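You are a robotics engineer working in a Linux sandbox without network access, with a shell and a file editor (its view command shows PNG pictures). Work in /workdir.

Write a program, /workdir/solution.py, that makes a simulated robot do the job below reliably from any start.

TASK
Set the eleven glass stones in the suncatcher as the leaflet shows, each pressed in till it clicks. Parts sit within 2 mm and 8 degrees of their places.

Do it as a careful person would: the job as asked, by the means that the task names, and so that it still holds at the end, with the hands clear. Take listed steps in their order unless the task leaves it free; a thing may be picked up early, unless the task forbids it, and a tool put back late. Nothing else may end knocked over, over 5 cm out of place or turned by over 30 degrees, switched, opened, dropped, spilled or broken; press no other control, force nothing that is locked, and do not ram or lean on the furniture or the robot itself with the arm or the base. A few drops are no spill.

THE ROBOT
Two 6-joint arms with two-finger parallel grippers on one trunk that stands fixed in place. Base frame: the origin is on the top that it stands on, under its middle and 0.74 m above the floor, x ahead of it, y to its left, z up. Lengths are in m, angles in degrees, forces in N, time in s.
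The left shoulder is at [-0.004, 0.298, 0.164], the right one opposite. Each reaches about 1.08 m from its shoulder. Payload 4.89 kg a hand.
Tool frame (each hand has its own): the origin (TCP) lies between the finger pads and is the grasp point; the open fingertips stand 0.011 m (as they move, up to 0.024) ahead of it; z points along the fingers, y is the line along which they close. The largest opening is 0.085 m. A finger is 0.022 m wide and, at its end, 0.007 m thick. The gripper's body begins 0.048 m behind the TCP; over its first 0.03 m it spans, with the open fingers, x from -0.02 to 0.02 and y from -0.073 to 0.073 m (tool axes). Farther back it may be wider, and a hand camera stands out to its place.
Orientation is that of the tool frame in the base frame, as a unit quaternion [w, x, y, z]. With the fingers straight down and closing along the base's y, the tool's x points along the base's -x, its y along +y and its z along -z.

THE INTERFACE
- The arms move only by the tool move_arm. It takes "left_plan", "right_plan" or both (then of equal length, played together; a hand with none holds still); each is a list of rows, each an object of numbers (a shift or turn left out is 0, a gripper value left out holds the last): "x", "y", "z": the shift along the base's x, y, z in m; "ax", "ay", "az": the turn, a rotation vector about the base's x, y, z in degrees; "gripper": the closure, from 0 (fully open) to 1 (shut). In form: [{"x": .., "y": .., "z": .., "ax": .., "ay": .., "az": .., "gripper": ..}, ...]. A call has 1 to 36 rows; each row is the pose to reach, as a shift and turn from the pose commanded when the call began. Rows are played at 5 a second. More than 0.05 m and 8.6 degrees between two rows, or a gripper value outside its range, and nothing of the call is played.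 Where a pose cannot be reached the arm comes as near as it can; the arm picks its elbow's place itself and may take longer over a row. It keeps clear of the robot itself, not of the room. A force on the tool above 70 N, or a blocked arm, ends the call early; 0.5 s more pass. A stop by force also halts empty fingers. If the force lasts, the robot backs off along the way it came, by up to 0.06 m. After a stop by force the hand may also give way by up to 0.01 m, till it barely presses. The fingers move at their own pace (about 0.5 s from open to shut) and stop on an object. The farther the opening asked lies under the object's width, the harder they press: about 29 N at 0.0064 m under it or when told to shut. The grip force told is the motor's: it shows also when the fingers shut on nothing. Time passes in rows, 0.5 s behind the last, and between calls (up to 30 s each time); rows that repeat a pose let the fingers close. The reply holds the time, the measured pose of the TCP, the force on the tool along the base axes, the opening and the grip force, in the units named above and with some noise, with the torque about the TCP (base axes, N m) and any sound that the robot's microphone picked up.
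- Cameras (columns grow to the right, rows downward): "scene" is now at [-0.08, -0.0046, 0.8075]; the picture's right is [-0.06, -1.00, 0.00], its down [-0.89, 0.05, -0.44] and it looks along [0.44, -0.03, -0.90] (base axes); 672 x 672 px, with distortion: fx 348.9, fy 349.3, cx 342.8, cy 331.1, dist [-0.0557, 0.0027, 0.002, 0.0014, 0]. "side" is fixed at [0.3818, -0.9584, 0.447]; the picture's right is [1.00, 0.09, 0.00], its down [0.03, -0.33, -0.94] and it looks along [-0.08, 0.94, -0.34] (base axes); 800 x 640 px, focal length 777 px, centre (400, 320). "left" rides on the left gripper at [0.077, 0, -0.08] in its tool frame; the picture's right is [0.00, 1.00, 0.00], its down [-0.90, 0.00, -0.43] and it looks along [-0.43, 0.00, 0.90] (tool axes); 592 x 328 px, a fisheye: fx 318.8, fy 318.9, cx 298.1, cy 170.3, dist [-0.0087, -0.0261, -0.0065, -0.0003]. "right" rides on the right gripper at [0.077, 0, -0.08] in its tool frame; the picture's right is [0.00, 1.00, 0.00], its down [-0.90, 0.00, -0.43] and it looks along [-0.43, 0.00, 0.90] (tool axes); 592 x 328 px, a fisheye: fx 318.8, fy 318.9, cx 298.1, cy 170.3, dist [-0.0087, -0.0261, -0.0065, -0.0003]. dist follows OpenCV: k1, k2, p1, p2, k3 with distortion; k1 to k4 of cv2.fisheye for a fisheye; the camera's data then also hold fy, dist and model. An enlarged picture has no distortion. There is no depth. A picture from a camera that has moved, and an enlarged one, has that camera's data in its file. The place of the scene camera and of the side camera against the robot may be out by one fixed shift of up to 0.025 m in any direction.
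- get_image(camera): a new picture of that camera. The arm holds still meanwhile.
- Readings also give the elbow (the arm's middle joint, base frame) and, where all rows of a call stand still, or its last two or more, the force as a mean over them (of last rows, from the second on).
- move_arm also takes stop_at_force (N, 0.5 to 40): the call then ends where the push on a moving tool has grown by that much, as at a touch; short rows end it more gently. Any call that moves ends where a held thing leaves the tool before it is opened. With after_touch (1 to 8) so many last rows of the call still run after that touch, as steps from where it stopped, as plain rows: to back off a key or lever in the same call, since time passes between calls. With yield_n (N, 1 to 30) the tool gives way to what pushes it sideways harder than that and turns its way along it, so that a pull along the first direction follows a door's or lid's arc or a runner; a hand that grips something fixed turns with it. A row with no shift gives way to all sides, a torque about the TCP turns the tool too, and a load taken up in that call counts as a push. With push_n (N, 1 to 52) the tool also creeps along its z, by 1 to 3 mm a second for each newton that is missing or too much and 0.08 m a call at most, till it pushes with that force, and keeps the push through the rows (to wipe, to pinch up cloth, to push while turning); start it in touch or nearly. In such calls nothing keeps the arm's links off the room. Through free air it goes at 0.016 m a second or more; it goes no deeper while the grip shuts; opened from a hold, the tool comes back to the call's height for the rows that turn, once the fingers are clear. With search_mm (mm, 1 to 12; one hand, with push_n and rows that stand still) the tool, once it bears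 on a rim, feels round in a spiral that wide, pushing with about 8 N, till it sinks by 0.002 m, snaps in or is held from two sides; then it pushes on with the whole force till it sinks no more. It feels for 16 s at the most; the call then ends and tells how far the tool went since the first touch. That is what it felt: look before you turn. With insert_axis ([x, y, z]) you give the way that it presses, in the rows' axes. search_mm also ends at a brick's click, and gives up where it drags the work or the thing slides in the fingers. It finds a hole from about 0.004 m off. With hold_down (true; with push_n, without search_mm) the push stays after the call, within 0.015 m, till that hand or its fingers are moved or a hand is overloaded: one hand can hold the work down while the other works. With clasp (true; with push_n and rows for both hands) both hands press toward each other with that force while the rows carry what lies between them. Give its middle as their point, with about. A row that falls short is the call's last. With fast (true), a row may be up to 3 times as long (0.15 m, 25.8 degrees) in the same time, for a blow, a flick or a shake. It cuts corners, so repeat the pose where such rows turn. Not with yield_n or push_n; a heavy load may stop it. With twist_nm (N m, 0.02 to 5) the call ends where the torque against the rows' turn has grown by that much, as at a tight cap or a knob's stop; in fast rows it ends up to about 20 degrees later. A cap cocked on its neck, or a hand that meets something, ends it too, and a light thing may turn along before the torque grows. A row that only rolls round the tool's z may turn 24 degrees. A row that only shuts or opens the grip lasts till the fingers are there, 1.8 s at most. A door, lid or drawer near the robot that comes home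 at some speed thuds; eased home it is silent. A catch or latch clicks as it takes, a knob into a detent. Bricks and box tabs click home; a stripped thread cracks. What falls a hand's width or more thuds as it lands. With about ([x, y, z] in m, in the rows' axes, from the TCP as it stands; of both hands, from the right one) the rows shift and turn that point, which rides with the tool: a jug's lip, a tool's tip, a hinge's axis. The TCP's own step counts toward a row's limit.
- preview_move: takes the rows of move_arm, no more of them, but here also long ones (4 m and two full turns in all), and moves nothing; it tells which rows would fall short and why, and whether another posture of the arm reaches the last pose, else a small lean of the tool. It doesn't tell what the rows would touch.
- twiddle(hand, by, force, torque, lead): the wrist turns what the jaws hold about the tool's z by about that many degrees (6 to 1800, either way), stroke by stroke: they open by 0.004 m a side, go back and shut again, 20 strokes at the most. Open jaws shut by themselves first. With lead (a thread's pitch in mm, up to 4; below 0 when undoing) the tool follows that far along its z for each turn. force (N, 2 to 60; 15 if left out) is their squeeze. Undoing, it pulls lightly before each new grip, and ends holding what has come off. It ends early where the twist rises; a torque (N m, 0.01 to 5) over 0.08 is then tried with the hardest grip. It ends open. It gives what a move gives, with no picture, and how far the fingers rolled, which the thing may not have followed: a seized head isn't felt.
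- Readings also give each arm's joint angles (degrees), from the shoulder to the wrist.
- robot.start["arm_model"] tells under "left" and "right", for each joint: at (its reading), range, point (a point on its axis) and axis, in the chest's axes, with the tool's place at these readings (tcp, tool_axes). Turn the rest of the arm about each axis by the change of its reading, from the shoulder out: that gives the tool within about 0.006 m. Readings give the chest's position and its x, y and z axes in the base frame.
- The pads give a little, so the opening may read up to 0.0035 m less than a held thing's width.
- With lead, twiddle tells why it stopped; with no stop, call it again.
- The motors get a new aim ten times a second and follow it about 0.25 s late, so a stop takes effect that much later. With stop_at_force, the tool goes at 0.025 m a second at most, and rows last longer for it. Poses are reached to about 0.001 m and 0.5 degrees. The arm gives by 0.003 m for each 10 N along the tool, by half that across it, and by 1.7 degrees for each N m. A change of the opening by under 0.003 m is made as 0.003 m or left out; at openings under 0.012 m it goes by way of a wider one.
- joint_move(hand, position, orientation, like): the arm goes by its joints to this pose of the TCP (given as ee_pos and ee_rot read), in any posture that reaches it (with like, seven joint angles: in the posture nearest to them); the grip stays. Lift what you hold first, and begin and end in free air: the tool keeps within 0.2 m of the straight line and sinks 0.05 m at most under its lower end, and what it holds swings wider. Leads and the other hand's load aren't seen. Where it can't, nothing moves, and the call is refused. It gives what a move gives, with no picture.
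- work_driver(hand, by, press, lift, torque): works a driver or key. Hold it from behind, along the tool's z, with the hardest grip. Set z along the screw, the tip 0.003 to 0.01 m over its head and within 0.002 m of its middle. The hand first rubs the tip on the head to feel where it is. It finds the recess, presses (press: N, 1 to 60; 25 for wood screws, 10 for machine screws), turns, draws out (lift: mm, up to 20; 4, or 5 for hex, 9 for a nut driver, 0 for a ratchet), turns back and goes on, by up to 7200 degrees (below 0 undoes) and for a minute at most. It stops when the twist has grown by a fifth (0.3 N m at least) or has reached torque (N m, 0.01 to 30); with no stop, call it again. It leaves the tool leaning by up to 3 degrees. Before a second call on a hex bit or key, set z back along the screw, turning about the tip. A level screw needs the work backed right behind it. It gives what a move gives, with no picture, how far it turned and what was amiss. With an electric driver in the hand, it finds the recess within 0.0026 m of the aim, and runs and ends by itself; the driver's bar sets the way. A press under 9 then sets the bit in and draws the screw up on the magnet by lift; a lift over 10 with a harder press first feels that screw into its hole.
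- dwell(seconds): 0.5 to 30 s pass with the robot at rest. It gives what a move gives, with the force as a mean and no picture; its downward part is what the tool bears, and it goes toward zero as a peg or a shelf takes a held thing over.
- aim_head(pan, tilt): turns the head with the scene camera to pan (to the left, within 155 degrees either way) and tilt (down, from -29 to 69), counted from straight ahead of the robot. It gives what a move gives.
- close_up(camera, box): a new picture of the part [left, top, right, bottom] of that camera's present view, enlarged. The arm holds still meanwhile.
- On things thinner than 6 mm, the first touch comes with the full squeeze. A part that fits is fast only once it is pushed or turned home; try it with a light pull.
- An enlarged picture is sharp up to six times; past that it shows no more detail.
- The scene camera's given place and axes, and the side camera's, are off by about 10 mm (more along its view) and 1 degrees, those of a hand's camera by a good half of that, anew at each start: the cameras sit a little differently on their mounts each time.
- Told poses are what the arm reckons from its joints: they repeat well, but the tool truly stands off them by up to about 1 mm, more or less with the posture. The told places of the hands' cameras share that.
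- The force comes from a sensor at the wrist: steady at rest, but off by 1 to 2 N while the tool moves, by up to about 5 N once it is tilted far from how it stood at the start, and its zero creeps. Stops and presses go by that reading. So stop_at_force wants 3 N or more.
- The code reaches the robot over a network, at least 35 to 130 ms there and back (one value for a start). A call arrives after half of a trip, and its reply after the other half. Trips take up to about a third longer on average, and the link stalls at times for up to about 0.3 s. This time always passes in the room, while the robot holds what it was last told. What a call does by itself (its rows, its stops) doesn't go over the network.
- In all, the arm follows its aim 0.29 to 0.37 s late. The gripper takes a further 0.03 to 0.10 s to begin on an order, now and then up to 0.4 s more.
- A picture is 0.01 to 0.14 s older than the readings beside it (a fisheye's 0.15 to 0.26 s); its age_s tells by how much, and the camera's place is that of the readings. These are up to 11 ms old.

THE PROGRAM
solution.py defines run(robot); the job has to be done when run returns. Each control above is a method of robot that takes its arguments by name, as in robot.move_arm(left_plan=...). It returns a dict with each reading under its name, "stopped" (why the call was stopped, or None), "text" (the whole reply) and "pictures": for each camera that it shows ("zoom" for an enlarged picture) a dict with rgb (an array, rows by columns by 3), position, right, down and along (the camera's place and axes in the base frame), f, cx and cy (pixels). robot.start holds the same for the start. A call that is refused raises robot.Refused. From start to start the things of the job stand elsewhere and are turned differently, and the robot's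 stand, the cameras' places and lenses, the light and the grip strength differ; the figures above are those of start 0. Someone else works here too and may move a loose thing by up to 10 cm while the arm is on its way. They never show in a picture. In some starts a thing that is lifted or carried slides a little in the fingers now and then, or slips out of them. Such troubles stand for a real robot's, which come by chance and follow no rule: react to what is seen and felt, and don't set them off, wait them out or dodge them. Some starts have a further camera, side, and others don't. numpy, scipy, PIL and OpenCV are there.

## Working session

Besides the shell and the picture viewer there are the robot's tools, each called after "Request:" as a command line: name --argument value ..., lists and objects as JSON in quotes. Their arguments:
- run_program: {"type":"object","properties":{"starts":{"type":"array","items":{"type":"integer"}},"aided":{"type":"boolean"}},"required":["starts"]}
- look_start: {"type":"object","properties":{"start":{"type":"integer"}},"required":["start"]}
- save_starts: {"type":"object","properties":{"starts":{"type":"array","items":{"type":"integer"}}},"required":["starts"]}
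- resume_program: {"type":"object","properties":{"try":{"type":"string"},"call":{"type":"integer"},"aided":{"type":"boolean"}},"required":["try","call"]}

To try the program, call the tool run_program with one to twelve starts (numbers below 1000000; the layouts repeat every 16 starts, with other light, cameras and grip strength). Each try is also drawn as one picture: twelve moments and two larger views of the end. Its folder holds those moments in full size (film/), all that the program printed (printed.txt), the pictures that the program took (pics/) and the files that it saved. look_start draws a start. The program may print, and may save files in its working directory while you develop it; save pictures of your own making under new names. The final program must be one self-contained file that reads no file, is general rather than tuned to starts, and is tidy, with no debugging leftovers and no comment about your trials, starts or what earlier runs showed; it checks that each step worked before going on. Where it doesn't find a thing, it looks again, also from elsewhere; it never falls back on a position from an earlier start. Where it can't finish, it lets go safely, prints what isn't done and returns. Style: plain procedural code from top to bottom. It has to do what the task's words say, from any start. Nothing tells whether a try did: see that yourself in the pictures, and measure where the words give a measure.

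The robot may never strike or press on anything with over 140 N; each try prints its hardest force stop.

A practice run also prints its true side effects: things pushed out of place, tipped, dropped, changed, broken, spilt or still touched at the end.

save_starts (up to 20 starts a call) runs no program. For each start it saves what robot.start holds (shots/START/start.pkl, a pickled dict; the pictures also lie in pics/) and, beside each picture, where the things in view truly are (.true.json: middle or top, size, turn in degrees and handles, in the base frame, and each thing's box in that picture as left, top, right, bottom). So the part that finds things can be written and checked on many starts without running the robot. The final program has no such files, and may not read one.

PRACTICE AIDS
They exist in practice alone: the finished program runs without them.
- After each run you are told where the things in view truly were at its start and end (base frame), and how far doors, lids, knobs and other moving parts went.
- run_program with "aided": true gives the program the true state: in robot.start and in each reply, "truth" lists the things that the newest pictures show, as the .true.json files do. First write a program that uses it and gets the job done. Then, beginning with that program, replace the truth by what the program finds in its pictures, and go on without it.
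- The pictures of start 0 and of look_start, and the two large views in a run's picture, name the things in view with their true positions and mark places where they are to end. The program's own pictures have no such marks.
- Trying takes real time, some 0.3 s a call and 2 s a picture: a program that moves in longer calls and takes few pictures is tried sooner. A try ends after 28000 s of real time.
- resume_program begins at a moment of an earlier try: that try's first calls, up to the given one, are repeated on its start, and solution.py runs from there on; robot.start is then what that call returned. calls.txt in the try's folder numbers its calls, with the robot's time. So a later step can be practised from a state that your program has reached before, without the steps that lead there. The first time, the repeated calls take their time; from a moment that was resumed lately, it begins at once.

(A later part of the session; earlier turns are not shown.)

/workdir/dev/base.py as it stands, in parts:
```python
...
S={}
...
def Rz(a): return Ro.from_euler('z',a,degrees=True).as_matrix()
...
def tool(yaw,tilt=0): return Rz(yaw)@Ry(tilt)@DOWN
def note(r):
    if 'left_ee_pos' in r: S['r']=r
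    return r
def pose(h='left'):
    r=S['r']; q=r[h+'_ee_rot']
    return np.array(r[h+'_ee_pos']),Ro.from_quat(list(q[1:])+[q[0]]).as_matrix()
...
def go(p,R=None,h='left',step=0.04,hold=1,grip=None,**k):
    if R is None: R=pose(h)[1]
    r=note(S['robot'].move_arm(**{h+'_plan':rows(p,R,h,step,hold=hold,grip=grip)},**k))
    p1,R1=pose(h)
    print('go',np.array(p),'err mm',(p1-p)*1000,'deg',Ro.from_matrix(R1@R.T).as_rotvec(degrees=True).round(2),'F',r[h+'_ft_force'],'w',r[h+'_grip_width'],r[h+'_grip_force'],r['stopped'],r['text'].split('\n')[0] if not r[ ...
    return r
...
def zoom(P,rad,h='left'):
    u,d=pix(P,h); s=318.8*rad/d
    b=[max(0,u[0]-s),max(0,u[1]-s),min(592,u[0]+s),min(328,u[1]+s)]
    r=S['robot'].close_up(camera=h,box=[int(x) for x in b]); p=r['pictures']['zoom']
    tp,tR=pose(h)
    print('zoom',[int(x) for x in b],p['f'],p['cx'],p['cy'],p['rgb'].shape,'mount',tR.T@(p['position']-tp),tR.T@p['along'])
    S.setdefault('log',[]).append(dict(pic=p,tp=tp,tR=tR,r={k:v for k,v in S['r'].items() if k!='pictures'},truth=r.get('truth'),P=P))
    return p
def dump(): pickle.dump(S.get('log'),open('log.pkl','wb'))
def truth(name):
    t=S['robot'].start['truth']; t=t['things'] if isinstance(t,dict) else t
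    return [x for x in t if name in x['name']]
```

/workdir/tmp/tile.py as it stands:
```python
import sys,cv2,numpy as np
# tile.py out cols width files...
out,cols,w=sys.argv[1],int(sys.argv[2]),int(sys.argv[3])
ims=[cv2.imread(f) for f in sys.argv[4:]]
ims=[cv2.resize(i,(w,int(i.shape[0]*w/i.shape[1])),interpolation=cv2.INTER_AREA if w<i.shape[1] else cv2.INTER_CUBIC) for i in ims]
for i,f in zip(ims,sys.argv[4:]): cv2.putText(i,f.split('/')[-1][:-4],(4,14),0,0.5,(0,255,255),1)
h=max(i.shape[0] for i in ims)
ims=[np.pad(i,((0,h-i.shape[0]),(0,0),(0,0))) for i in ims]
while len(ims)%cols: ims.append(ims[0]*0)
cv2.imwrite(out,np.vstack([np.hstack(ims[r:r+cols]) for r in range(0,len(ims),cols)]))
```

```bash
cd /workdir; R=$(ls -d runs/* | tail -1); grep -v '^zoom\|^right\|^chest' $R/printed.txt | tail -n +8| cut -c1-200; python3 tmp/tile.py tmp/a.png 5 380 $R/pics/*zoom.png
```

```text
go [0.2  0.02 0.03] err mm [ 0.3 -0.6  0.2] deg [ 0.09  0.33 -0.  ] F [0.1, 0.7, 0.0] w 0.0 21.0 None  []
go [0.2   0.02  0.005] err mm [ 0.4  0.  18.7] deg [0. 0. 0.] F [0.5, -0.1, 0.7] w 0.0 20.8 stopped in row 6 (left hand): the force on the tool changed by as much as was asked; the commanded pose now 
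0 [0.2004, 0.02, 0.0237] [0.5, -0.1, 0.7] stopped in row 6 (left hand): the force on the tool changed by as much as was asked; the commanded pose now lies on the row's line, as far along as the tool g
go [0.2  0.02 0.03] err mm [ 0.3  0.  -0.1] deg [0. 0. 0.] F [-0.3, -0.4, -0.4] w 0.0168 0.0 None  []
go [0.2   0.02  0.005] err mm [ 0.4  0.  19.3] deg [0. 0. 0.] F [-0.2, -0.1, 1.0] w 0.0168 0.1 stopped in row 6 (left hand): the force on the tool changed by as much as was asked; the commanded pose n
17 [0.2004, 0.02, 0.0243] [-0.2, -0.1, 1.0] stopped in row 6 (left hand): the force on the tool changed by as much as was asked; the commanded pose now lies on the row's line, as far along as the tool
go [0.2  0.02 0.03] err mm [-0.5  0.3  0. ] deg [0. 0. 0.] F [-0.1, 0.7, -0.4] w 0.03 0.1 None  []
go [0.2   0.02  0.005] err mm [-0.5  0.2 18.5] deg [0. 0. 0.] F [0.4, 0.3, 0.9] w 0.03 0.1 stopped in row 6 (left hand): the force on the tool changed by as much as was asked; the commanded pose now l
30 [0.1995, 0.0202, 0.0235] [0.4, 0.3, 0.9] stopped in row 6 (left hand): the force on the tool changed by as much as was asked; the commanded pose now lies on the row's line, as far along as the tool
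go [0.2  0.02 0.03] err mm [ 0.1 -0.7 -0.2] deg [0. 0. 0.] F [-0.4, 0.1, -0.2] w 0.0449 0.0 None  []
go [0.2   0.02  0.005] err mm [ 0.1 -0.1 16.8] deg [0. 0. 0.] F [0.1, -0.1, 1.0] w 0.0449 0.1 stopped in row 7 (left hand): the force on the tool changed by as much as was asked; the commanded pose no
45 [0.2001, 0.0199, 0.0218] [0.1, -0.1, 1.0] stopped in row 7 (left hand): the force on the tool changed by as much as was asked; the commanded pose now lies on the row's line, as far along as the too
go [0.2  0.02 0.03] err mm [ 0.  -0.2 -0.1] deg [0. 0. 0.] F [0.1, 0.1, 0.3] w 0.06 0.0 None  []
go [0.2   0.02  0.005] err mm [ 0.1  0.2 13.8] deg [0. 0. 0.] F [0.3, 0.2, 1.2] w 0.06 0.5 stopped in row 8 (left hand): the force on the tool changed by as much as was asked; the commanded pose now l
60 [0.2001, 0.0202, 0.0188] [0.3, 0.2, 1.2] stopped in row 8 (left hand): the force on the tool changed by as much as was asked; the commanded pose now lies on the row's line, as far along as the tool
t: 31.3
left_ee_pos: [0.2001, 0.0202, 0.0188]
left_ee_rot: [-0.001, 0.258, 0.966, 0.0]
left_ft_force: [0.3, 0.2, 1.2]
left_ft_torque: [-0.01, 0.01, 0.01]
left_grip_width: 0.06
left_grip_force: 0.5
left_joint angles: [52.3, 10.5, 0.0, 134.5, 144.9, 90.0, 22.4]
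left_elbow: [0.102, 0.3552, 0.5821]
left joints allow a turn about the tool's z of: [190.0, -150.0]
head pan, tilt: [-3.3, 63.7]
stopped in row 8 (left hand): the force on the tool changed by as much as was asked; the commanded pose now lies on the row's line, as far along as the tool got
go [0.2  0.02 0.08] err mm [-0.3  0.2 -0.1] deg [-0.03 -0.11  0.  ] F [0.1, 0.1, -0.1] w 0.06 0.1 None  []
go [ 0.3111 -0.1436  0.0785] err mm [ 0.6 -0.9 -0. ] deg [ 0.26  0.   -0.25] F [0.2, 0.2, -0.3] w 0.0379 0.1 None  []
go [ 0.3111 -0.1436  0.0365] err mm [-0.5  0.1 -0.3] deg [0. 0. 0.] F [0.7, 0.0, 0.7] w 0.0379 0.0 None  []
grip 1 0.0 22.5 [0.3, 0.1, 0.2]
go [ 0.3111 -0.1436  0.0785] err mm [0.3 0.5 0.1] deg [-0.15  0.05  0.  ] F [0.7, 0.3, 0.1] w 0.0 23.0 None  []
go [0.3554 0.1088 0.07  ] err mm [-0.1827 -0.3509  0.2   ] deg [0.04 0.23 0.02] F [0.1, -0.2, -0.2] w 0.0 23.2 None  []
go [0.3554 0.1088 0.04  ] err mm [0.2173 0.4491 0.1   ] deg [0.02 0.11 0.11] F [0.4, 0.1, 0.2] w 0.0 23.3 None  []
go [0.3554 0.1088 0.04  ] err mm [0.2173 0.4491 0.2   ] deg [0. 0. 0.] F [0.3, 0.1, -0.2] w 0.0 23.0 None  []
rel -0.001 [0.3555, 0.1081, 0.0388] [0.2, 0.3, 0.0] 0.0 None []
rel -0.001 [0.3554, 0.1079, 0.0379] [0.7, 0.2, 0.0] 0.0 None []
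rel -0.001 [0.3555, 0.1081, 0.0367] [0.4, 0.3, -0.1] 0.0 None []
rel -0.001 [0.3555, 0.1082, 0.0358] [0.5, 0.4, 0.4] 0.0 None []
rel -0.001 [0.3554, 0.1082, 0.0346] [0.7, 0.2, 0.3] 0.0 None []
rel -0.001 [0.3554, 0.1082, 0.0336] [0.6, 0.0, 0.5] 0.0 None []
rel -0.001 [0.3556, 0.1079, 0.0326] [0.7, 0.3, 0.6] 0.0 None []
rel -0.001 [0.3553, 0.108, 0.0313] [1.2, 0.1, 0.9] 0.0 None []
rel -0.001 [0.3553, 0.1079, 0.0314] [0.9, -0.4, 0.4] 0.0 None []
rel -0.001 [0.3554, 0.1083, 0.0298] [0.9, 0.1, -0.2] 0.0 None []
rel -0.001 [0.3555, 0.1082, 0.0288] [0.8, -0.3, 0.4] 0.0 None []
rel -0.001 [0.3553, 0.1081, 0.0276] [0.9, -0.2, 0.5] 0.0 None []
rel -0.001 [0.3553, 0.1081, 0.0271] [0.7, -0.2, 2.0] 0.0 None []
rel -0.001 [0.3553, 0.1081, 0.0271] [0.5, 0.0, 3.5] 0.0 None []
rel -0.001 [0.3554, 0.1083, 0.0272] [-0.8, 0.4, 6.5] 0.0 None []
rel -0.001 [0.3554, 0.1083, 0.0272] [-1.5, 0.7, 9.1] 0.0 None []
rel 0.004 [0.3554, 0.1082, 0.028] [0.6, -0.3, 0.4] 0.0 None []
grip 0.6470588235294117 0.0312 0.1 [0.9, 0.3, 0.1]
go [0.3554 0.1088 0.07  ] err mm [-0.0827 -0.0509  0.1   ] deg [0. 0. 0.] F [0.4, 0.7, -0.6] w 0.0312 0.1 None  []
go [ 0.3391 -0.2055  0.0785] err mm [-0.4 -0.1  0.1] deg [-0.03 -0.11 -0.02] F [0.2, 0.8, -0.4] w 0.0341 0.0 None  []
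go [ 0.3391 -0.2055  0.0365] err mm [ 0.7  0.  -0.5] deg [0. 0. 0.] F [-0.1, 0.2, 0.5] w 0.0341 0.0 None  []
grip 1 0.0168 28.9 [-0.4, 0.1, 0.6]
go [ 0.3391 -0.2055  0.0785] err mm [-0.3  0.   0.4] deg [0. 0. 0.] F [-0.1, -0.3, 0.3] w 0.0168 28.5 None  []
go [0.3513 0.0678 0.07  ] err mm [-0.1385 -0.0484  0.3   ] deg [-0.09  0.31 -0.1 ] F [-0.2, -0.3, -0.6] w 0.0168 29.4 None  []
go [0.3513 0.0678 0.04  ] err mm [ 0.0615 -0.0484  0.    ] deg [ 0.03 -0.41  0.  ] F [-0.1, 0.2, -0.1] w 0.0168 29.0 None  []
go [0.3513 0.0678 0.04  ] err mm [-0.0385  0.0516  0.    ] deg [0. 0. 0.] F [0.5, 0.1, -0.2] w 0.0168 29.2 None  []
rel -0.001 [0.3514, 0.0679, 0.0389] [0.0, 0.3, 0.3] 0.0168 None []
rel -0.001 [0.3512, 0.0681, 0.0378] [0.1, 0.2, 0.3] 0.0168 None []
rel -0.001 [0.3513, 0.0679, 0.0367] [0.0, 0.9, 0.2] 0.0168 None []
rel -0.001 [0.3515, 0.068, 0.036] [-0.2, 0.3, 0.2] 0.0168 None []
rel -0.001 [0.3515, 0.0678, 0.0347] [-0.2, 0.5, 0.5] 0.0168 None []
rel -0.001 [0.3515, 0.0678, 0.0335] [-0.3, 0.0, -0.3] 0.0168 None []
rel -0.001 [0.3514, 0.0677, 0.0325] [-0.5, 0.2, 0.2] 0.0168 None []
rel -0.001 [0.3515, 0.0676, 0.0324] [-0.4, 0.1, 3.2] 0.0168 None []
rel -0.001 [0.3515, 0.0675, 0.0323] [-1.0, 0.8, 6.2] 0.0168 None []
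rel -0.001 [0.3515, 0.0675, 0.0323] [-1.3, 0.3, 6.5] 0.0168 None []
rel -0.001 [0.3515, 0.0674, 0.0323] [-2.4, 1.3, 9.3] 0.0168 None []
rel -0.001 [0.3515, 0.0673, 0.0322] [-2.9, 2.1, 12.0] 0.0168 None []
rel -0.001 [0.3515, 0.0672, 0.0322] [-3.6, 2.1, 14.6] 0.0168 None []
rel -0.001 [0.3513, 0.0672, 0.0312] [-4.1, 3.3, 15.0] 0.0168 None ['heard: snap']
rel -0.001 [0.3513, 0.0672, 0.0312] [-3.9, 3.1, 17.3] 0.0168 None []
rel -0.001 [0.3513, 0.0672, 0.0312] [-4.7, 3.6, 20.2] 0.0168 None []
rel 0.004 [0.3513, 0.0672, 0.0312] [-2.8, 2.0, 11.8] 0.0168 None []
grip 0.7058823529411764 0.0257 0.0 [0.0, 0.0, 0.4]
go [0.3513 0.0678 0.07  ] err mm [-0.1385  0.7516 -3.4   ] deg [0. 0. 0.] F [0.2, 0.4, -0.7] w 0.0257 0.1 None  []
```

View /workdir/tmp/a.png

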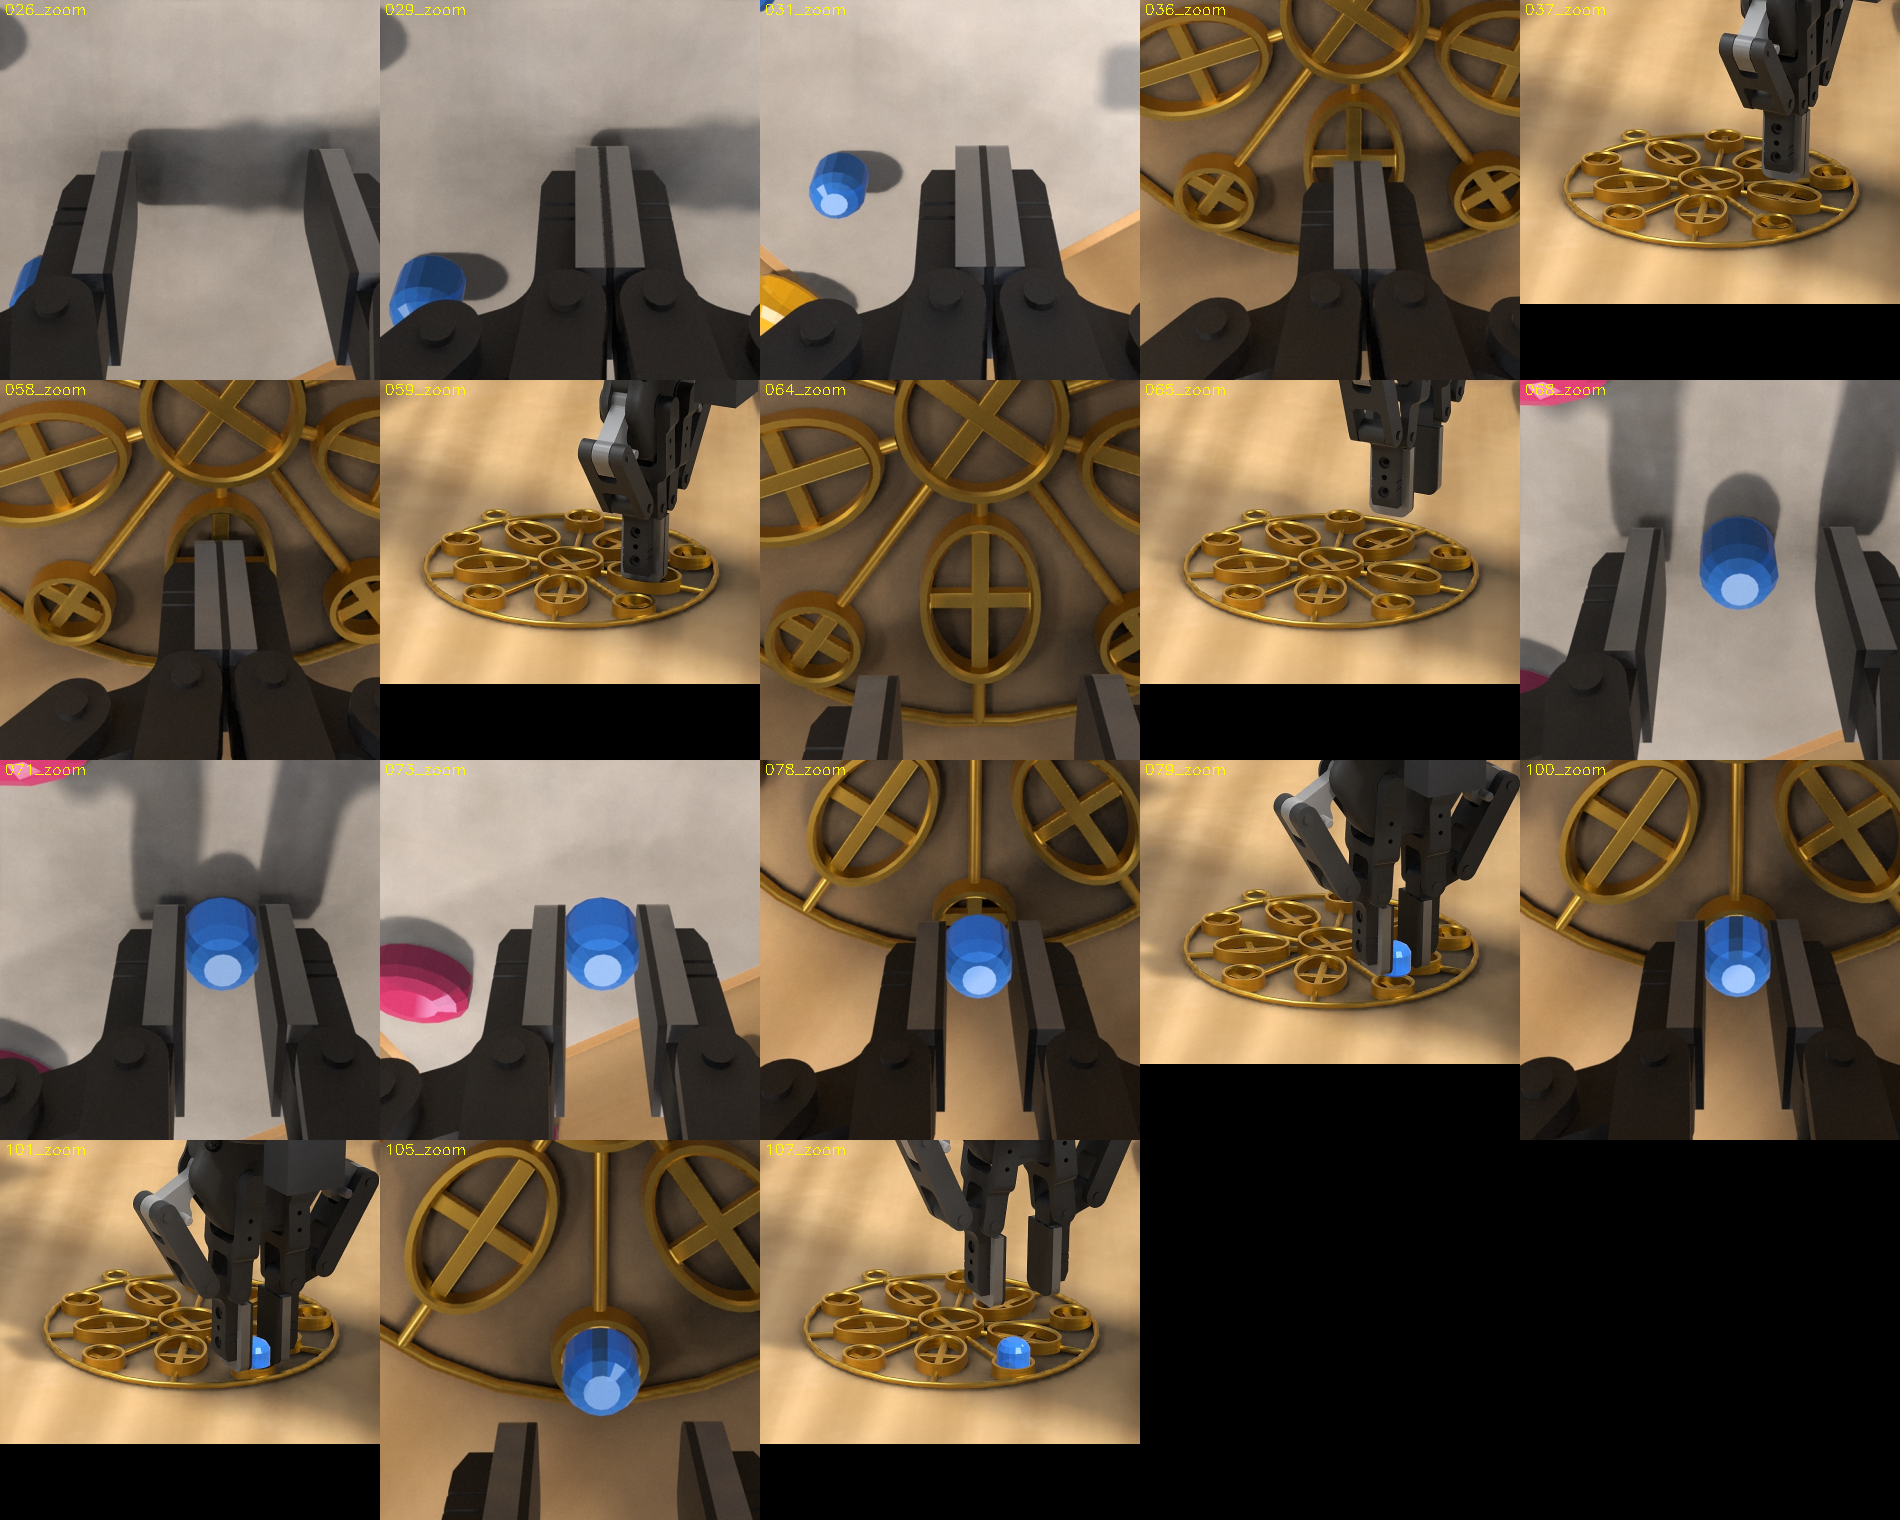

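```bash
cd /workdir; cat > dev/e4.py <<'E'
import io,contextlib
def shot(tag):
    r=S['robot'].get_image(camera='left'); tp,tR=pose()
    S.setdefault('log',[]).append(dict(pic=r['pictures']['left'],tp=tp,tR=tR,truth=r.get('truth'),tag=tag))
def run(robot):
  with contextlib.redirect_stdout(io.StringIO()):
    S['robot']=robot; note(robot.start)
    for h in ['left','right']:
        p,R=pose(h); go([p[0],p[1],0.34],h=h)
    for a,r in [(-20,.4),(-50,.4),(-80,.4),(-110,.4),(-110,.55)]:
        go(np.array([.06,-.42,.34])+Rz(a)@[r,0,0],tool(a),h='right',hold=0)
    go([0.3,0.2,0.34],tool(-45),hold=0)
    for y in (0.24,0.10,-0.04,-0.18,-0.30):
        go([0.3,y,0.32],tool(-90),hold=3); shot('survey')
    t=truth('frame')[0]; F=np.array(t['centre'])-Rz(t['yaw']+90)@[.008,0,0]
    go([0.3,F[1],0.32],hold=0); go(F+[0,0,.2],hold=0)
    for yaw,z,tilt in [(-90,0.13,0),(-170,0.11,0),(-80,0.09,22),(10,0.11,0),(-30,0.05,0)]:
        go(F+[0,0,z],tool(yaw,tilt),hold=3); zoom(F+[0,0,0],0.1); S['log'][-1]['tag']='calib'
    go(F+[0,0,.08],hold=0)
    T=truth('stone'); T=sorted(T,key=lambda t:(-t['tilt'],'large' not in t['name']))
    T=T[:3]+[t for t in T[3:] if 'large' in t['name']]+[T[-1]]
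    for i,t in enumerate(T):
        P=np.array(t['centre'])
        for yaw in ((10,-80) if i%2==0 else (-80,10)):
            go(P+[0,0,.06]+tool(yaw)@[.015,0,0],tool(yaw),hold=3); zoom(P,0.045); S['log'][-1].update(tag='look',stone=t)
    S['log'][0]['start']=robot.start['truth']
    dump()
E
cat dev/base.py dev/e4.py > solution.py
```

```text
(no output)
```

Request:
run_program --starts '[1,2,3,4,6,7,9,11,12,14]' --aided true

```text
start 1: the program ran to its end; ended at 71 s after 47 calls; force stops 0; side effects: none; picture: runs/006_start1/film.png
truly, at the start (base frame, m): suncatcher frame middle [0.21, 0.13, 0.003], turned 63.0 degrees; large round stone middle [0.325, -0.177, 0.012], turned -99.0 degrees; oval stone middle [0.235, -0.088, 0.016], turned -85.0 degrees; oval stone middle [0.348, -0.27, 0.008], turned -76.0 degrees; oval stone middle [0.327, -0.11, 0.008], turned 88.0 degrees; oval stone middle [0.157, -0.138, 0.016], turned -118.0 degrees; oval stone middle [0.273, -0.204, 0.016], turned 128.0 degrees; small round stone middle [0.14, -0.229, 0.016], turned 161.0 degrees; small round stone middle [0.159, -0.305, 0.016], turned 35.0 degrees; small round stone middle [0.239, -0.267, 0.016], turned -13.0 degrees; small round stone middle [0.172, -0.088, 0.016], turned -128.0 degrees; small round stone middle [0.111, -0.126, 0.008], turned 119.0 degrees; leaflet middle [0.477, 0.07, 0.133], turned -90.0 degrees; teal t-shirt middle [0.28, -0.437, 0.032], its own corners (two of the hem, then the upper outer ends) [[0.285, -0.516, 0.001], [0.276, -0.444, 0.001], [0.378, -0.387, 0.001], [0.203, -0.492, 0.001]], the middle of its top edge [0.302, -0.353, 0.005], 20% lying open; window handle middle [0.629, -0.243, 0.587], turned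 to 0.0 degrees (shut 0.0, open 90.0)
truly, at the end (base frame, m): suncatcher frame middle [0.21, 0.13, 0.003], turned 63.0 degrees; large round stone middle [0.325, -0.177, 0.012], turned -99.0 degrees; oval stone middle [0.235, -0.088, 0.016], turned -85.0 degrees; oval stone middle [0.348, -0.27, 0.008], turned -76.0 degrees; oval stone middle [0.327, -0.11, 0.008], turned 88.0 degrees; oval stone middle [0.157, -0.138, 0.016], turned -118.0 degrees; oval stone middle [0.273, -0.204, 0.016], turned 128.0 degrees; small round stone middle [0.14, -0.229, 0.016], turned 161.0 degrees; small round stone middle [0.159, -0.305, 0.016], turned 35.0 degrees; small round stone middle [0.239, -0.267, 0.016], turned -13.0 degrees; small round stone middle [0.172, -0.088, 0.016], turned -128.0 degrees; small round stone middle [0.111, -0.126, 0.008], turned 119.0 degrees; white bead board middle [0.219, -0.19, 0.004], turned -90.0 degrees; teal t-shirt middle [0.28, -0.437, 0.031], its own corners (two of the hem, then the upper outer ends) [[0.285, -0.516, 0.001], [0.276, -0.444, 0.001], [0.378, -0.387, 0.001], [0.203, -0.492, 0.001]], the middle of its top edge [0.302, -0.353, 0.005], 20% lying open; leaflet middle [0.477, 0.07, 0.133], turned -90.0 degrees
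truly, parts that move: window handle turns from 0 (shut) to 90 (open) degrees: 0 at the start, 0 to 0 on the way, 0 at the end

start 2: the program ran to its end; ended at 69 s after 47 calls; force stops 0; side effects: none; picture: runs/006_start2/film.png
truly, at the start (base frame, m): suncatcher frame middle [0.238, 0.134, 0.003], turned -111.0 degrees; large round stone middle [0.222, -0.247, 0.016], turned -85.0 degrees; oval stone middle [0.396, -0.12, 0.008], turned 81.0 degrees; oval stone middle [0.304, -0.171, 0.016], turned -35.0 degrees; oval stone middle [0.245, -0.121, 0.016], turned 48.0 degrees; oval stone middle [0.154, -0.057, 0.008], turned -11.0 degrees; oval stone middle [0.254, -0.195, 0.016], turned 81.0 degrees; small round stone middle [0.223, -0.055, 0.016], turned -122.0 degrees; small round stone middle [0.36, -0.036, 0.016], turned -141.0 degrees; small round stone middle [0.262, -0.075, 0.016], turned 109.0 degrees; small round stone middle [0.403, -0.168, 0.008], turned 161.0 degrees; small round stone middle [0.331, -0.221, 0.016], turned 178.0 degrees; leaflet middle [0.528, 0.146, 0.133], turned -91.0 degrees; teal t-shirt middle [0.33, -0.387, 0.032], its own corners (two of the hem, then the upper outer ends) [[0.334, -0.466, 0.001], [0.326, -0.394, 0.001], [0.428, -0.338, 0.001], [0.253, -0.442, 0.001]], the middle of its top edge [0.352, -0.303, 0.005], 20% lying open; white bead board middle [0.269, -0.14, 0.004], turned -90.0 degrees
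truly, at the end (base frame, m): suncatcher frame middle [0.238, 0.134, 0.003], turned -111.0 degrees; large round stone middle [0.222, -0.247, 0.016], turned -85.0 degrees; oval stone middle [0.396, -0.12, 0.008], turned 81.0 degrees; oval stone middle [0.304, -0.171, 0.016], turned -35.0 degrees; oval stone middle [0.245, -0.121, 0.016], turned 48.0 degrees; oval stone middle [0.154, -0.057, 0.008], turned -11.0 degrees; oval stone middle [0.254, -0.195, 0.016], turned 81.0 degrees; small round stone middle [0.223, -0.055, 0.016], turned -122.0 degrees; small round stone middle [0.36, -0.036, 0.016], turned -141.0 degrees; small round stone middle [0.262, -0.075, 0.016], turned 109.0 degrees; small round stone middle [0.403, -0.168, 0.008], turned 161.0 degrees; small round stone middle [0.331, -0.221, 0.016], turned 178.0 degrees; white bead board middle [0.269, -0.14, 0.004], turned -90.0 degrees; teal t-shirt middle [0.33, -0.387, 0.032], its own corners (two of the hem, then the upper outer ends) [[0.334, -0.466, 0.001], [0.326, -0.394, 0.001], [0.428, -0.338, 0.001], [0.253, -0.442, 0.001]], the middle of its top edge [0.352, -0.303, 0.005], 20% lying open; leaflet middle [0.528, 0.146, 0.133], turned -91.0 degrees

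start 3: the program ran to its end; ended at 73 s after 47 calls; force stops 0; side effects: none; picture: runs/006_start3/film.png
truly, at the start (base frame, m): suncatcher frame middle [0.181, 0.184, 0.003], turned 26.0 degrees; large round stone middle [0.271, -0.214, 0.016], turned -93.0 degrees; oval stone middle [0.203, -0.055, 0.016], turned -3.0 degrees; oval stone middle [0.212, -0.258, 0.016], turned -83.0 degrees; oval stone middle [0.139, -0.063, 0.016], turned -57.0 degrees; oval stone middle [0.15, -0.25, 0.016], turned -114.0 degrees; oval stone middle [0.172, -0.128, 0.016], turned 72.0 degrees; small round stone middle [0.262, -0.139, 0.016], turned 92.0 degrees; small round stone middle [0.352, -0.163, 0.008], turned -176.0 degrees; small round stone middle [0.351, -0.228, 0.008], turned 57.0 degrees; small round stone middle [0.329, -0.05, 0.008], turned 101.0 degrees; small round stone middle [0.223, -0.18, 0.016], turned -87.0 degrees; leaflet middle [0.468, 0.125, 0.133], turned -91.0 degrees; teal t-shirt middle [0.28, -0.387, 0.032], its own corners (two of the hem, then the upper outer ends) [[0.285, -0.466, 0.001], [0.276, -0.394, 0.001], [0.378, -0.337, 0.001], [0.203, -0.442, 0.001]], the middle of its top edge [0.302, -0.303, 0.005], 20% lying open; window handle middle [0.629, -0.193, 0.587], turned to 0.0 degrees (shut 0.0, open 90.0)
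truly, at the end (base frame, m): suncatcher frame middle [0.181, 0.184, 0.003], turned 26.0 degrees; large round stone middle [0.271, -0.214, 0.016], turned -93.0 degrees; oval stone middle [0.203, -0.055, 0.016], turned -3.0 degrees; oval stone middle [0.212, -0.258, 0.016], turned -83.0 degrees; oval stone middle [0.139, -0.063, 0.016], turned -57.0 degrees; oval stone middle [0.15, -0.25, 0.016], turned -114.0 degrees; oval stone middle [0.172, -0.128, 0.016], turned 72.0 degrees; small round stone middle [0.262, -0.139, 0.016], turned 92.0 degrees; small round stone middle [0.352, -0.163, 0.008], turned -176.0 degrees; small round stone middle [0.351, -0.228, 0.008], turned 57.0 degrees; small round stone middle [0.329, -0.05, 0.008], turned 101.0 degrees; small round stone middle [0.223, -0.18, 0.016], turned -87.0 degrees; white bead board middle [0.219, -0.14, 0.004], turned -90.0 degrees; teal t-shirt middle [0.28, -0.387, 0.032], its own corners (two of the hem, then the upper outer ends) [[0.285, -0.466, 0.001], [0.276, -0.394, 0.001], [0.378, -0.337, 0.001], [0.203, -0.442, 0.001]], the middle of its top edge [0.302, -0.303, 0.005], 20% lying open; leaflet middle [0.468, 0.125, 0.133], turned -91.0 degrees
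truly, parts that move: window handle turns from 0 (shut) to 90 (open) degrees: 0 at the start, 0 to 0 on the way, 0 at the end

start 4: the program ran to its end; ended at 72 s after 47 calls; force stops 0; side effects: none; picture: runs/006_start4/film.png
truly, at the start (base frame, m): suncatcher frame middle [0.181, 0.165, 0.003], turned 49.0 degrees; large round stone middle [0.088, -0.125, 0.008], turned -10.0 degrees; oval stone middle [0.328, -0.098, 0.012], turned -163.0 degrees; oval stone middle [0.221, -0.069, 0.016], turned 159.0 degrees; oval stone middle [0.173, -0.246, 0.016], turned -118.0 degrees; oval stone middle [0.219, -0.129, 0.016], turned 113.0 degrees; oval stone middle [0.199, -0.19, 0.016], turned 167.0 degrees; small round stone middle [0.223, -0.249, 0.016], turned 73.0 degrees; small round stone middle [0.351, -0.177, 0.008], turned 20.0 degrees; small round stone middle [0.284, -0.249, 0.016], turned -42.0 degrees; small round stone middle [0.345, -0.251, 0.008], turned 68.0 degrees; small round stone middle [0.174, -0.074, 0.016], turned 89.0 degrees; leaflet middle [0.479, 0.066, 0.133], turned -89.0 degrees; teal t-shirt middle [0.28, -0.387, 0.032], its own corners (two of the hem, then the upper outer ends) [[0.285, -0.466, 0.001], [0.276, -0.394, 0.001], [0.378, -0.337, 0.001], [0.203, -0.442, 0.001]], the middle of its top edge [0.302, -0.303, 0.005], 20% lying open; window handle middle [0.629, -0.193, 0.587], turned to 0.0 degrees (shut 0.0, open 90.0)
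truly, at the end (base frame, m): suncatcher frame middle [0.181, 0.165, 0.003], turned 49.0 degrees; large round stone middle [0.088, -0.125, 0.008], turned -10.0 degrees; oval stone middle [0.328, -0.098, 0.012], turned -163.0 degrees; oval stone middle [0.221, -0.069, 0.016], turned 159.0 degrees; oval stone middle [0.173, -0.246, 0.016], turned -118.0 degrees; oval stone middle [0.219, -0.129, 0.016], turned 113.0 degrees; oval stone middle [0.199, -0.19, 0.016], turned 167.0 degrees; small round stone middle [0.223, -0.249, 0.016], turned 73.0 degrees; small round stone middle [0.351, -0.177, 0.008], turned 20.0 degrees; small round stone middle [0.284, -0.249, 0.016], turned -42.0 degrees; small round stone middle [0.345, -0.251, 0.008], turned 68.0 degrees; small round stone middle [0.174, -0.074, 0.016], turned 89.0 degrees; white bead board middle [0.219, -0.14, 0.004], turned -90.0 degrees; teal t-shirt middle [0.28, -0.387, 0.032], its own corners (two of the hem, then the upper outer ends) [[0.285, -0.466, 0.001], [0.276, -0.394, 0.001], [0.378, -0.337, 0.001], [0.203, -0.442, 0.001]], the middle of its top edge [0.302, -0.303, 0.005], 20% lying open; leaflet middle [0.479, 0.066, 0.133], turned -89.0 degrees
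truly, parts that move: window handle turns from 0 (shut) to 90 (open) degrees: 0 at the start, 0 to 0 on the way, 0 at the end

start 6: the program ran to its end; ended at 73 s after 47 calls; force stops 0; side effects: none; picture: runs/006_start6/film.png
truly, at the start (base frame, m): suncatcher frame middle [0.195, 0.091, 0.003], turned -135.0 degrees; large round stone middle [0.111, -0.167, 0.012], turned 155.0 degrees; oval stone middle [0.331, -0.136, 0.008], turned -105.0 degrees; oval stone middle [0.28, -0.109, 0.016], turned -153.0 degrees; oval stone middle [0.333, -0.185, 0.008], turned 4.0 degrees; oval stone middle [0.296, -0.233, 0.016], turned -92.0 degrees; oval stone middle [0.349, -0.234, 0.008], turned 132.0 degrees; small round stone middle [0.23, -0.173, 0.016], turned -115.0 degrees; small round stone middle [0.223, -0.132, 0.016], turned -65.0 degrees; small round stone middle [0.219, -0.1, 0.016], turned -1.0 degrees; small round stone middle [0.171, -0.193, 0.016], turned 49.0 degrees; small round stone middle [0.255, -0.287, 0.016], turned -86.0 degrees; leaflet middle [0.463, 0.084, 0.133], turned -90.0 degrees; window handle middle [0.629, -0.244, 0.587], turned to 0.0 degrees (shut 0.0, open 90.0); teal t-shirt middle [0.28, -0.437, 0.032], its own corners (two of the hem, then the upper outer ends) [[0.284, -0.516, 0.001], [0.276, -0.444, 0.001], [0.378, -0.388, 0.001], [0.203, -0.492, 0.001]], the middle of its top edge [0.302, -0.353, 0.005], 20% lying open
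truly, at the end (base frame, m): suncatcher frame middle [0.195, 0.091, 0.003], turned -135.0 degrees; large round stone middle [0.111, -0.167, 0.012], turned 155.0 degrees; oval stone middle [0.331, -0.136, 0.008], turned -105.0 degrees; oval stone middle [0.28, -0.109, 0.016], turned -153.0 degrees; oval stone middle [0.333, -0.185, 0.008], turned 4.0 degrees; oval stone middle [0.296, -0.233, 0.016], turned -92.0 degrees; oval stone middle [0.349, -0.234, 0.008], turned 132.0 degrees; small round stone middle [0.23, -0.173, 0.016], turned -115.0 degrees; small round stone middle [0.223, -0.132, 0.016], turned -65.0 degrees; small round stone middle [0.219, -0.1, 0.016], turned -1.0 degrees; small round stone middle [0.171, -0.193, 0.016], turned 49.0 degrees; small round stone middle [0.255, -0.287, 0.016], turned -86.0 degrees; white bead board middle [0.219, -0.19, 0.004], turned -90.0 degrees; teal t-shirt middle [0.28, -0.437, 0.031], its own corners (two of the hem, then the upper outer ends) [[0.284, -0.516, 0.001], [0.276, -0.444, 0.001], [0.378, -0.388, 0.001], [0.203, -0.492, 0.001]], the middle of its top edge [0.302, -0.353, 0.005], 20% lying open; leaflet middle [0.463, 0.084, 0.133], turned -90.0 degrees
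truly, parts that move: window handle turns from 0 (shut) to 90 (open) degrees: 0 at the start, 0 to 0 on the way, 0 at the end

start 7: the program ran to its end; ended at 69 s after 47 calls; force stops 0; side effects: none; picture: runs/006_start7/film.png
truly, at the start (base frame, m): suncatcher frame middle [0.176, 0.116, 0.003], turned -165.0 degrees; large round stone middle [0.119, -0.272, 0.014], turned -154.0 degrees; oval stone middle [0.352, -0.208, 0.008], turned 23.0 degrees; oval stone middle [0.317, -0.108, 0.016], turned 17.0 degrees; oval stone middle [0.205, -0.133, 0.016], turned -31.0 degrees; oval stone middle [0.354, -0.264, 0.008], turned -14.0 degrees; oval stone middle [0.172, -0.282, 0.016], turned 99.0 degrees; small round stone middle [0.26, -0.185, 0.016], turned 88.0 degrees; small round stone middle [0.16, -0.133, 0.016], turned -170.0 degrees; small round stone middle [0.269, -0.238, 0.016], turned -24.0 degrees; small round stone middle [0.238, -0.091, 0.016], turned 82.0 degrees; small round stone middle [0.109, -0.105, 0.008], turned -25.0 degrees; leaflet middle [0.469, 0.067, 0.133], turned -86.0 degrees; window handle middle [0.629, -0.243, 0.587], turned to 0.0 degrees (shut 0.0, open 90.0); teal t-shirt middle [0.28, -0.437, 0.032], its own corners (two of the hem, then the upper outer ends) [[0.285, -0.516, 0.001], [0.276, -0.444, 0.001], [0.378, -0.387, 0.001], [0.203, -0.492, 0.001]], the middle of its top edge [0.302, -0.353, 0.005], 20% lying open
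truly, at the end (base frame, m): suncatcher frame middle [0.176, 0.116, 0.003], turned -165.0 degrees; large round stone middle [0.119, -0.272, 0.014], turned -154.0 degrees; oval stone middle [0.352, -0.208, 0.008], turned 23.0 degrees; oval stone middle [0.317, -0.108, 0.016], turned 17.0 degrees; oval stone middle [0.205, -0.133, 0.016], turned -31.0 degrees; oval stone middle [0.354, -0.264, 0.008], turned -14.0 degrees; oval stone middle [0.172, -0.282, 0.016], turned 99.0 degrees; small round stone middle [0.26, -0.185, 0.016], turned 88.0 degrees; small round stone middle [0.16, -0.133, 0.016], turned -170.0 degrees; small round stone middle [0.269, -0.238, 0.016], turned -24.0 degrees; small round stone middle [0.238, -0.091, 0.016], turned 82.0 degrees; small round stone middle [0.109, -0.105, 0.008], turned -25.0 degrees; white bead board middle [0.219, -0.19, 0.004], turned -90.0 degrees; teal t-shirt middle [0.28, -0.437, 0.031], its own corners (two of the hem, then the upper outer ends) [[0.285, -0.516, 0.001], [0.276, -0.444, 0.001], [0.378, -0.387, 0.001], [0.203, -0.492, 0.001]], the middle of its top edge [0.302, -0.353, 0.005], 20% lying open; leaflet middle [0.469, 0.067, 0.133], turned -86.0 degrees
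truly, parts that move: window handle turns from 0 (shut) to 90 (open) degrees: 0 at the start, 0 to 0 on the way, 0 at the end

start 9: the program ran to its end; ended at 74 s after 47 calls; force stops 0; side effects: none; picture: runs/006_start9/film.png
truly, at the start (base frame, m): suncatcher frame middle [0.267, 0.059, 0.003], turned -104.0 degrees; large round stone middle [0.273, -0.202, 0.016], turned -49.0 degrees; oval stone middle [0.357, -0.107, 0.016], turned -135.0 degrees; oval stone middle [0.354, -0.229, 0.016], turned 28.0 degrees; oval stone middle [0.373, -0.166, 0.012], turned 111.0 degrees; oval stone middle [0.264, -0.089, 0.016], turned 68.0 degrees; oval stone middle [0.169, -0.226, 0.014], turned 148.0 degrees; small round stone middle [0.237, -0.141, 0.016], turned 168.0 degrees; small round stone middle [0.295, -0.135, 0.016], turned 63.0 degrees; small round stone middle [0.157, -0.183, 0.008], turned 12.0 degrees; small round stone middle [0.379, -0.301, 0.008], turned 22.0 degrees; small round stone middle [0.22, -0.309, 0.016], turned -19.0 degrees; leaflet middle [0.511, 0.064, 0.133], turned -90.0 degrees; teal t-shirt middle [0.33, -0.437, 0.032], its own corners (two of the hem, then the upper outer ends) [[0.335, -0.516, 0.001], [0.326, -0.444, 0.001], [0.428, -0.387, 0.001], [0.253, -0.492, 0.001]], the middle of its top edge [0.352, -0.353, 0.005], 20% lying open; window handle middle [0.679, -0.243, 0.587], turned to 0.0 degrees (shut 0.0, open 90.0)
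truly, at the end (base frame, m): suncatcher frame middle [0.267, 0.059, 0.003], turned -104.0 degrees; large round stone middle [0.273, -0.202, 0.016], turned -49.0 degrees; oval stone middle [0.357, -0.107, 0.016], turned -135.0 degrees; oval stone middle [0.354, -0.229, 0.016], turned 28.0 degrees; oval stone middle [0.373, -0.166, 0.012], turned 111.0 degrees; oval stone middle [0.264, -0.089, 0.016], turned 68.0 degrees; oval stone middle [0.169, -0.226, 0.014], turned 148.0 degrees; small round stone middle [0.237, -0.141, 0.016], turned 168.0 degrees; small round stone middle [0.295, -0.135, 0.016], turned 63.0 degrees; small round stone middle [0.157, -0.183, 0.008], turned 12.0 degrees; small round stone middle [0.379, -0.301, 0.008], turned 22.0 degrees; small round stone middle [0.22, -0.309, 0.016], turned -19.0 degrees; white bead board middle [0.269, -0.19, 0.004], turned -90.0 degrees; teal t-shirt middle [0.33, -0.437, 0.032], its own corners (two of the hem, then the upper outer ends) [[0.335, -0.516, 0.001], [0.326, -0.444, 0.001], [0.428, -0.387, 0.001], [0.253, -0.492, 0.001]], the middle of its top edge [0.352, -0.353, 0.005], 20% lying open
truly, parts that move: window handle turns from 0 (shut) to 90 (open) degrees: 0 at the start, 0 to 0 on the way, 0 at the end

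start 11: the program ran to its end; ended at 72 s after 47 calls; force stops 0; side effects: none; picture: runs/006_start11/film.png
truly, at the start (base frame, m): suncatcher frame middle [0.229, 0.112, 0.003], turned 144.0 degrees; large round stone middle [0.372, -0.173, 0.013], turned 162.0 degrees; oval stone middle [0.274, -0.168, 0.016], turned 151.0 degrees; oval stone middle [0.33, -0.11, 0.016], turned 86.0 degrees; oval stone middle [0.401, -0.308, 0.008], turned -22.0 degrees; oval stone middle [0.155, -0.158, 0.008], turned -145.0 degrees; oval stone middle [0.217, -0.189, 0.016], turned -22.0 degrees; small round stone middle [0.331, -0.338, 0.008], turned -114.0 degrees; small round stone middle [0.286, -0.28, 0.016], turned 96.0 degrees; small round stone middle [0.399, -0.235, 0.008], turned -5.0 degrees; small round stone middle [0.235, -0.265, 0.016], turned -148.0 degrees; small round stone middle [0.194, -0.26, 0.016], turned -152.0 degrees; leaflet middle [0.517, 0.024, 0.133], turned -87.0 degrees; teal t-shirt middle [0.33, -0.437, 0.032], its own corners (two of the hem, then the upper outer ends) [[0.335, -0.516, 0.001], [0.326, -0.444, 0.001], [0.428, -0.387, 0.001], [0.253, -0.492, 0.001]], the middle of its top edge [0.352, -0.353, 0.005], 20% lying open; window handle middle [0.679, -0.243, 0.587], turned to 0.0 degrees (shut 0.0, open 90.0)
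truly, at the end (base frame, m): suncatcher frame middle [0.229, 0.112, 0.003], turned 144.0 degrees; large round stone middle [0.372, -0.173, 0.013], turned 162.0 degrees; oval stone middle [0.274, -0.168, 0.016], turned 151.0 degrees; oval stone middle [0.33, -0.11, 0.016], turned 86.0 degrees; oval stone middle [0.401, -0.308, 0.008], turned -22.0 degrees; oval stone middle [0.155, -0.158, 0.008], turned -145.0 degrees; oval stone middle [0.217, -0.189, 0.016], turned -22.0 degrees; small round stone middle [0.331, -0.338, 0.008], turned -114.0 degrees; small round stone middle [0.286, -0.28, 0.016], turned 96.0 degrees; small round stone middle [0.399, -0.235, 0.008], turned -5.0 degrees; small round stone middle [0.235, -0.265, 0.016], turned -148.0 degrees; small round stone middle [0.194, -0.26, 0.016], turned -152.0 degrees; white bead board middle [0.269, -0.19, 0.004], turned -90.0 degrees; teal t-shirt middle [0.329, -0.438, 0.031], its own corners (two of the hem, then the upper outer ends) [[0.335, -0.516, 0.001], [0.326, -0.444, 0.001], [0.428, -0.387, 0.001], [0.253, -0.492, 0.001]], the middle of its top edge [0.352, -0.353, 0.005], 20% lying open; leaflet middle [0.517, 0.024, 0.133], turned -87.0 degrees
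truly, parts that move: window handle turns from 0 (shut) to 90 (open) degrees: 0 at the start, 0 to 0 on the way, 0 at the end

start 12: the program ran to its end; ended at 70 s after 47 calls; force stops 0; side effects: none; picture: runs/006_start12/film.png
truly, at the start (base frame, m): suncatcher frame middle [0.193, 0.084, 0.003], turned -179.0 degrees; large round stone middle [0.268, -0.172, 0.016], turned 147.0 degrees; oval stone middle [0.23, -0.106, 0.016], turned 78.0 degrees; oval stone middle [0.281, -0.22, 0.016], turned 7.0 degrees; oval stone middle [0.232, -0.267, 0.016], turned -87.0 degrees; oval stone middle [0.157, -0.1, 0.016], turned 13.0 degrees; oval stone middle [0.345, -0.235, 0.008], turned 69.0 degrees; small round stone middle [0.327, -0.123, 0.008], turned 34.0 degrees; small round stone middle [0.143, -0.202, 0.016], turned -77.0 degrees; small round stone middle [0.313, -0.303, 0.016], turned -87.0 degrees; small round stone middle [0.166, -0.31, 0.016], turned 13.0 degrees; small round stone middle [0.359, -0.159, 0.008], turned 87.0 degrees; leaflet middle [0.477, 0.054, 0.133], turned -92.0 degrees; teal t-shirt middle [0.28, -0.437, 0.032], its own corners (two of the hem, then the upper outer ends) [[0.285, -0.516, 0.001], [0.276, -0.444, 0.001], [0.378, -0.387, 0.001], [0.203, -0.492, 0.001]], the middle of its top edge [0.302, -0.353, 0.005], 20% lying open
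truly, at the end (base frame, m): suncatcher frame middle [0.193, 0.084, 0.003], turned -179.0 degrees; large round stone middle [0.268, -0.172, 0.016], turned 147.0 degrees; oval stone middle [0.23, -0.106, 0.016], turned 78.0 degrees; oval stone middle [0.281, -0.22, 0.016], turned 7.0 degrees; oval stone middle [0.232, -0.267, 0.016], turned -87.0 degrees; oval stone middle [0.157, -0.1, 0.016], turned 13.0 degrees; oval stone middle [0.345, -0.235, 0.008], turned 69.0 degrees; small round stone middle [0.327, -0.123, 0.008], turned 34.0 degrees; small round stone middle [0.143, -0.202, 0.016], turned -77.0 degrees; small round stone middle [0.313, -0.303, 0.016], turned -87.0 degrees; small round stone middle [0.166, -0.31, 0.016], turned 13.0 degrees; small round stone middle [0.359, -0.159, 0.008], turned 87.0 degrees; white bead board middle [0.219, -0.19, 0.004], turned -90.0 degrees; teal t-shirt middle [0.28, -0.437, 0.031], its own corners (two of the hem, then the upper outer ends) [[0.285, -0.516, 0.001], [0.276, -0.444, 0.001], [0.378, -0.387, 0.001], [0.203, -0.492, 0.001]], the middle of its top edge [0.302, -0.353, 0.005], 20% lying open

start 14: the program ran to its end; ended at 72 s after 47 calls; force stops 0; side effects: none; picture: runs/006_start14/film.png
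truly, at the start (base frame, m): suncatcher frame middle [0.191, 0.129, 0.003], turned -158.0 degrees; large round stone middle [0.154, -0.268, 0.016], turned -54.0 degrees; oval stone middle [0.139, -0.197, 0.016], turned 12.0 degrees; oval stone middle [0.185, -0.104, 0.016], turned 68.0 degrees; oval stone middle [0.245, -0.297, 0.016], turned 82.0 degrees; oval stone middle [0.114, -0.113, 0.012], turned -53.0 degrees; oval stone middle [0.272, -0.192, 0.016], turned 59.0 degrees; small round stone middle [0.35, -0.188, 0.008], turned -53.0 degrees; small round stone middle [0.353, -0.144, 0.008], turned 18.0 degrees; small round stone middle [0.349, -0.304, 0.008], turned 6.0 degrees; small round stone middle [0.282, -0.139, 0.016], turned 59.0 degrees; small round stone middle [0.284, -0.276, 0.016], turned -100.0 degrees; leaflet middle [0.473, 0.118, 0.133], turned -91.0 degrees; window handle middle [0.629, -0.243, 0.587], turned to 0.0 degrees (shut 0.0, open 90.0); teal t-shirt middle [0.28, -0.437, 0.032], its own corners (two of the hem, then the upper outer ends) [[0.285, -0.516, 0.001], [0.276, -0.444, 0.001], [0.378, -0.387, 0.001], [0.203, -0.492, 0.001]], the middle of its top edge [0.302, -0.353, 0.005], 20% lying open
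truly, at the end (base frame, m): suncatcher frame middle [0.191, 0.129, 0.003], turned -158.0 degrees; large round stone middle [0.216, -0.239, 0.016], turned -59.0 degrees; oval stone middle [0.139, -0.197, 0.016], turned 12.0 degrees; oval stone middle [0.185, -0.104, 0.016], turned 68.0 degrees; oval stone middle [0.245, -0.297, 0.016], turned 82.0 degrees; oval stone middle [0.114, -0.113, 0.012], turned -53.0 degrees; oval stone middle [0.272, -0.192, 0.016], turned 59.0 degrees; small round stone middle [0.35, -0.188, 0.008], turned -53.0 degrees; small round stone middle [0.353, -0.144, 0.008], turned 18.0 degrees; small round stone middle [0.349, -0.304, 0.008], turned 6.0 degrees; small round stone middle [0.282, -0.139, 0.016], turned 59.0 degrees; small round stone middle [0.284, -0.276, 0.016], turned -100.0 degrees; white bead board middle [0.219, -0.19, 0.004], turned -90.0 degrees; teal t-shirt middle [0.28, -0.437, 0.031], its own corners (two of the hem, then the upper outer ends) [[0.285, -0.516, 0.001], [0.276, -0.444, 0.001], [0.378, -0.387, 0.001], [0.203, -0.492, 0.001]], the middle of its top edge [0.302, -0.353, 0.005], 20% lying open; leaflet middle [0.473, 0.118, 0.133], turned -91.0 degrees
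truly, parts that move: window handle turns from 0 (shut) to 90 (open) degrees: 0 at the start, 0 to 0 on the way, 0 at the end
```

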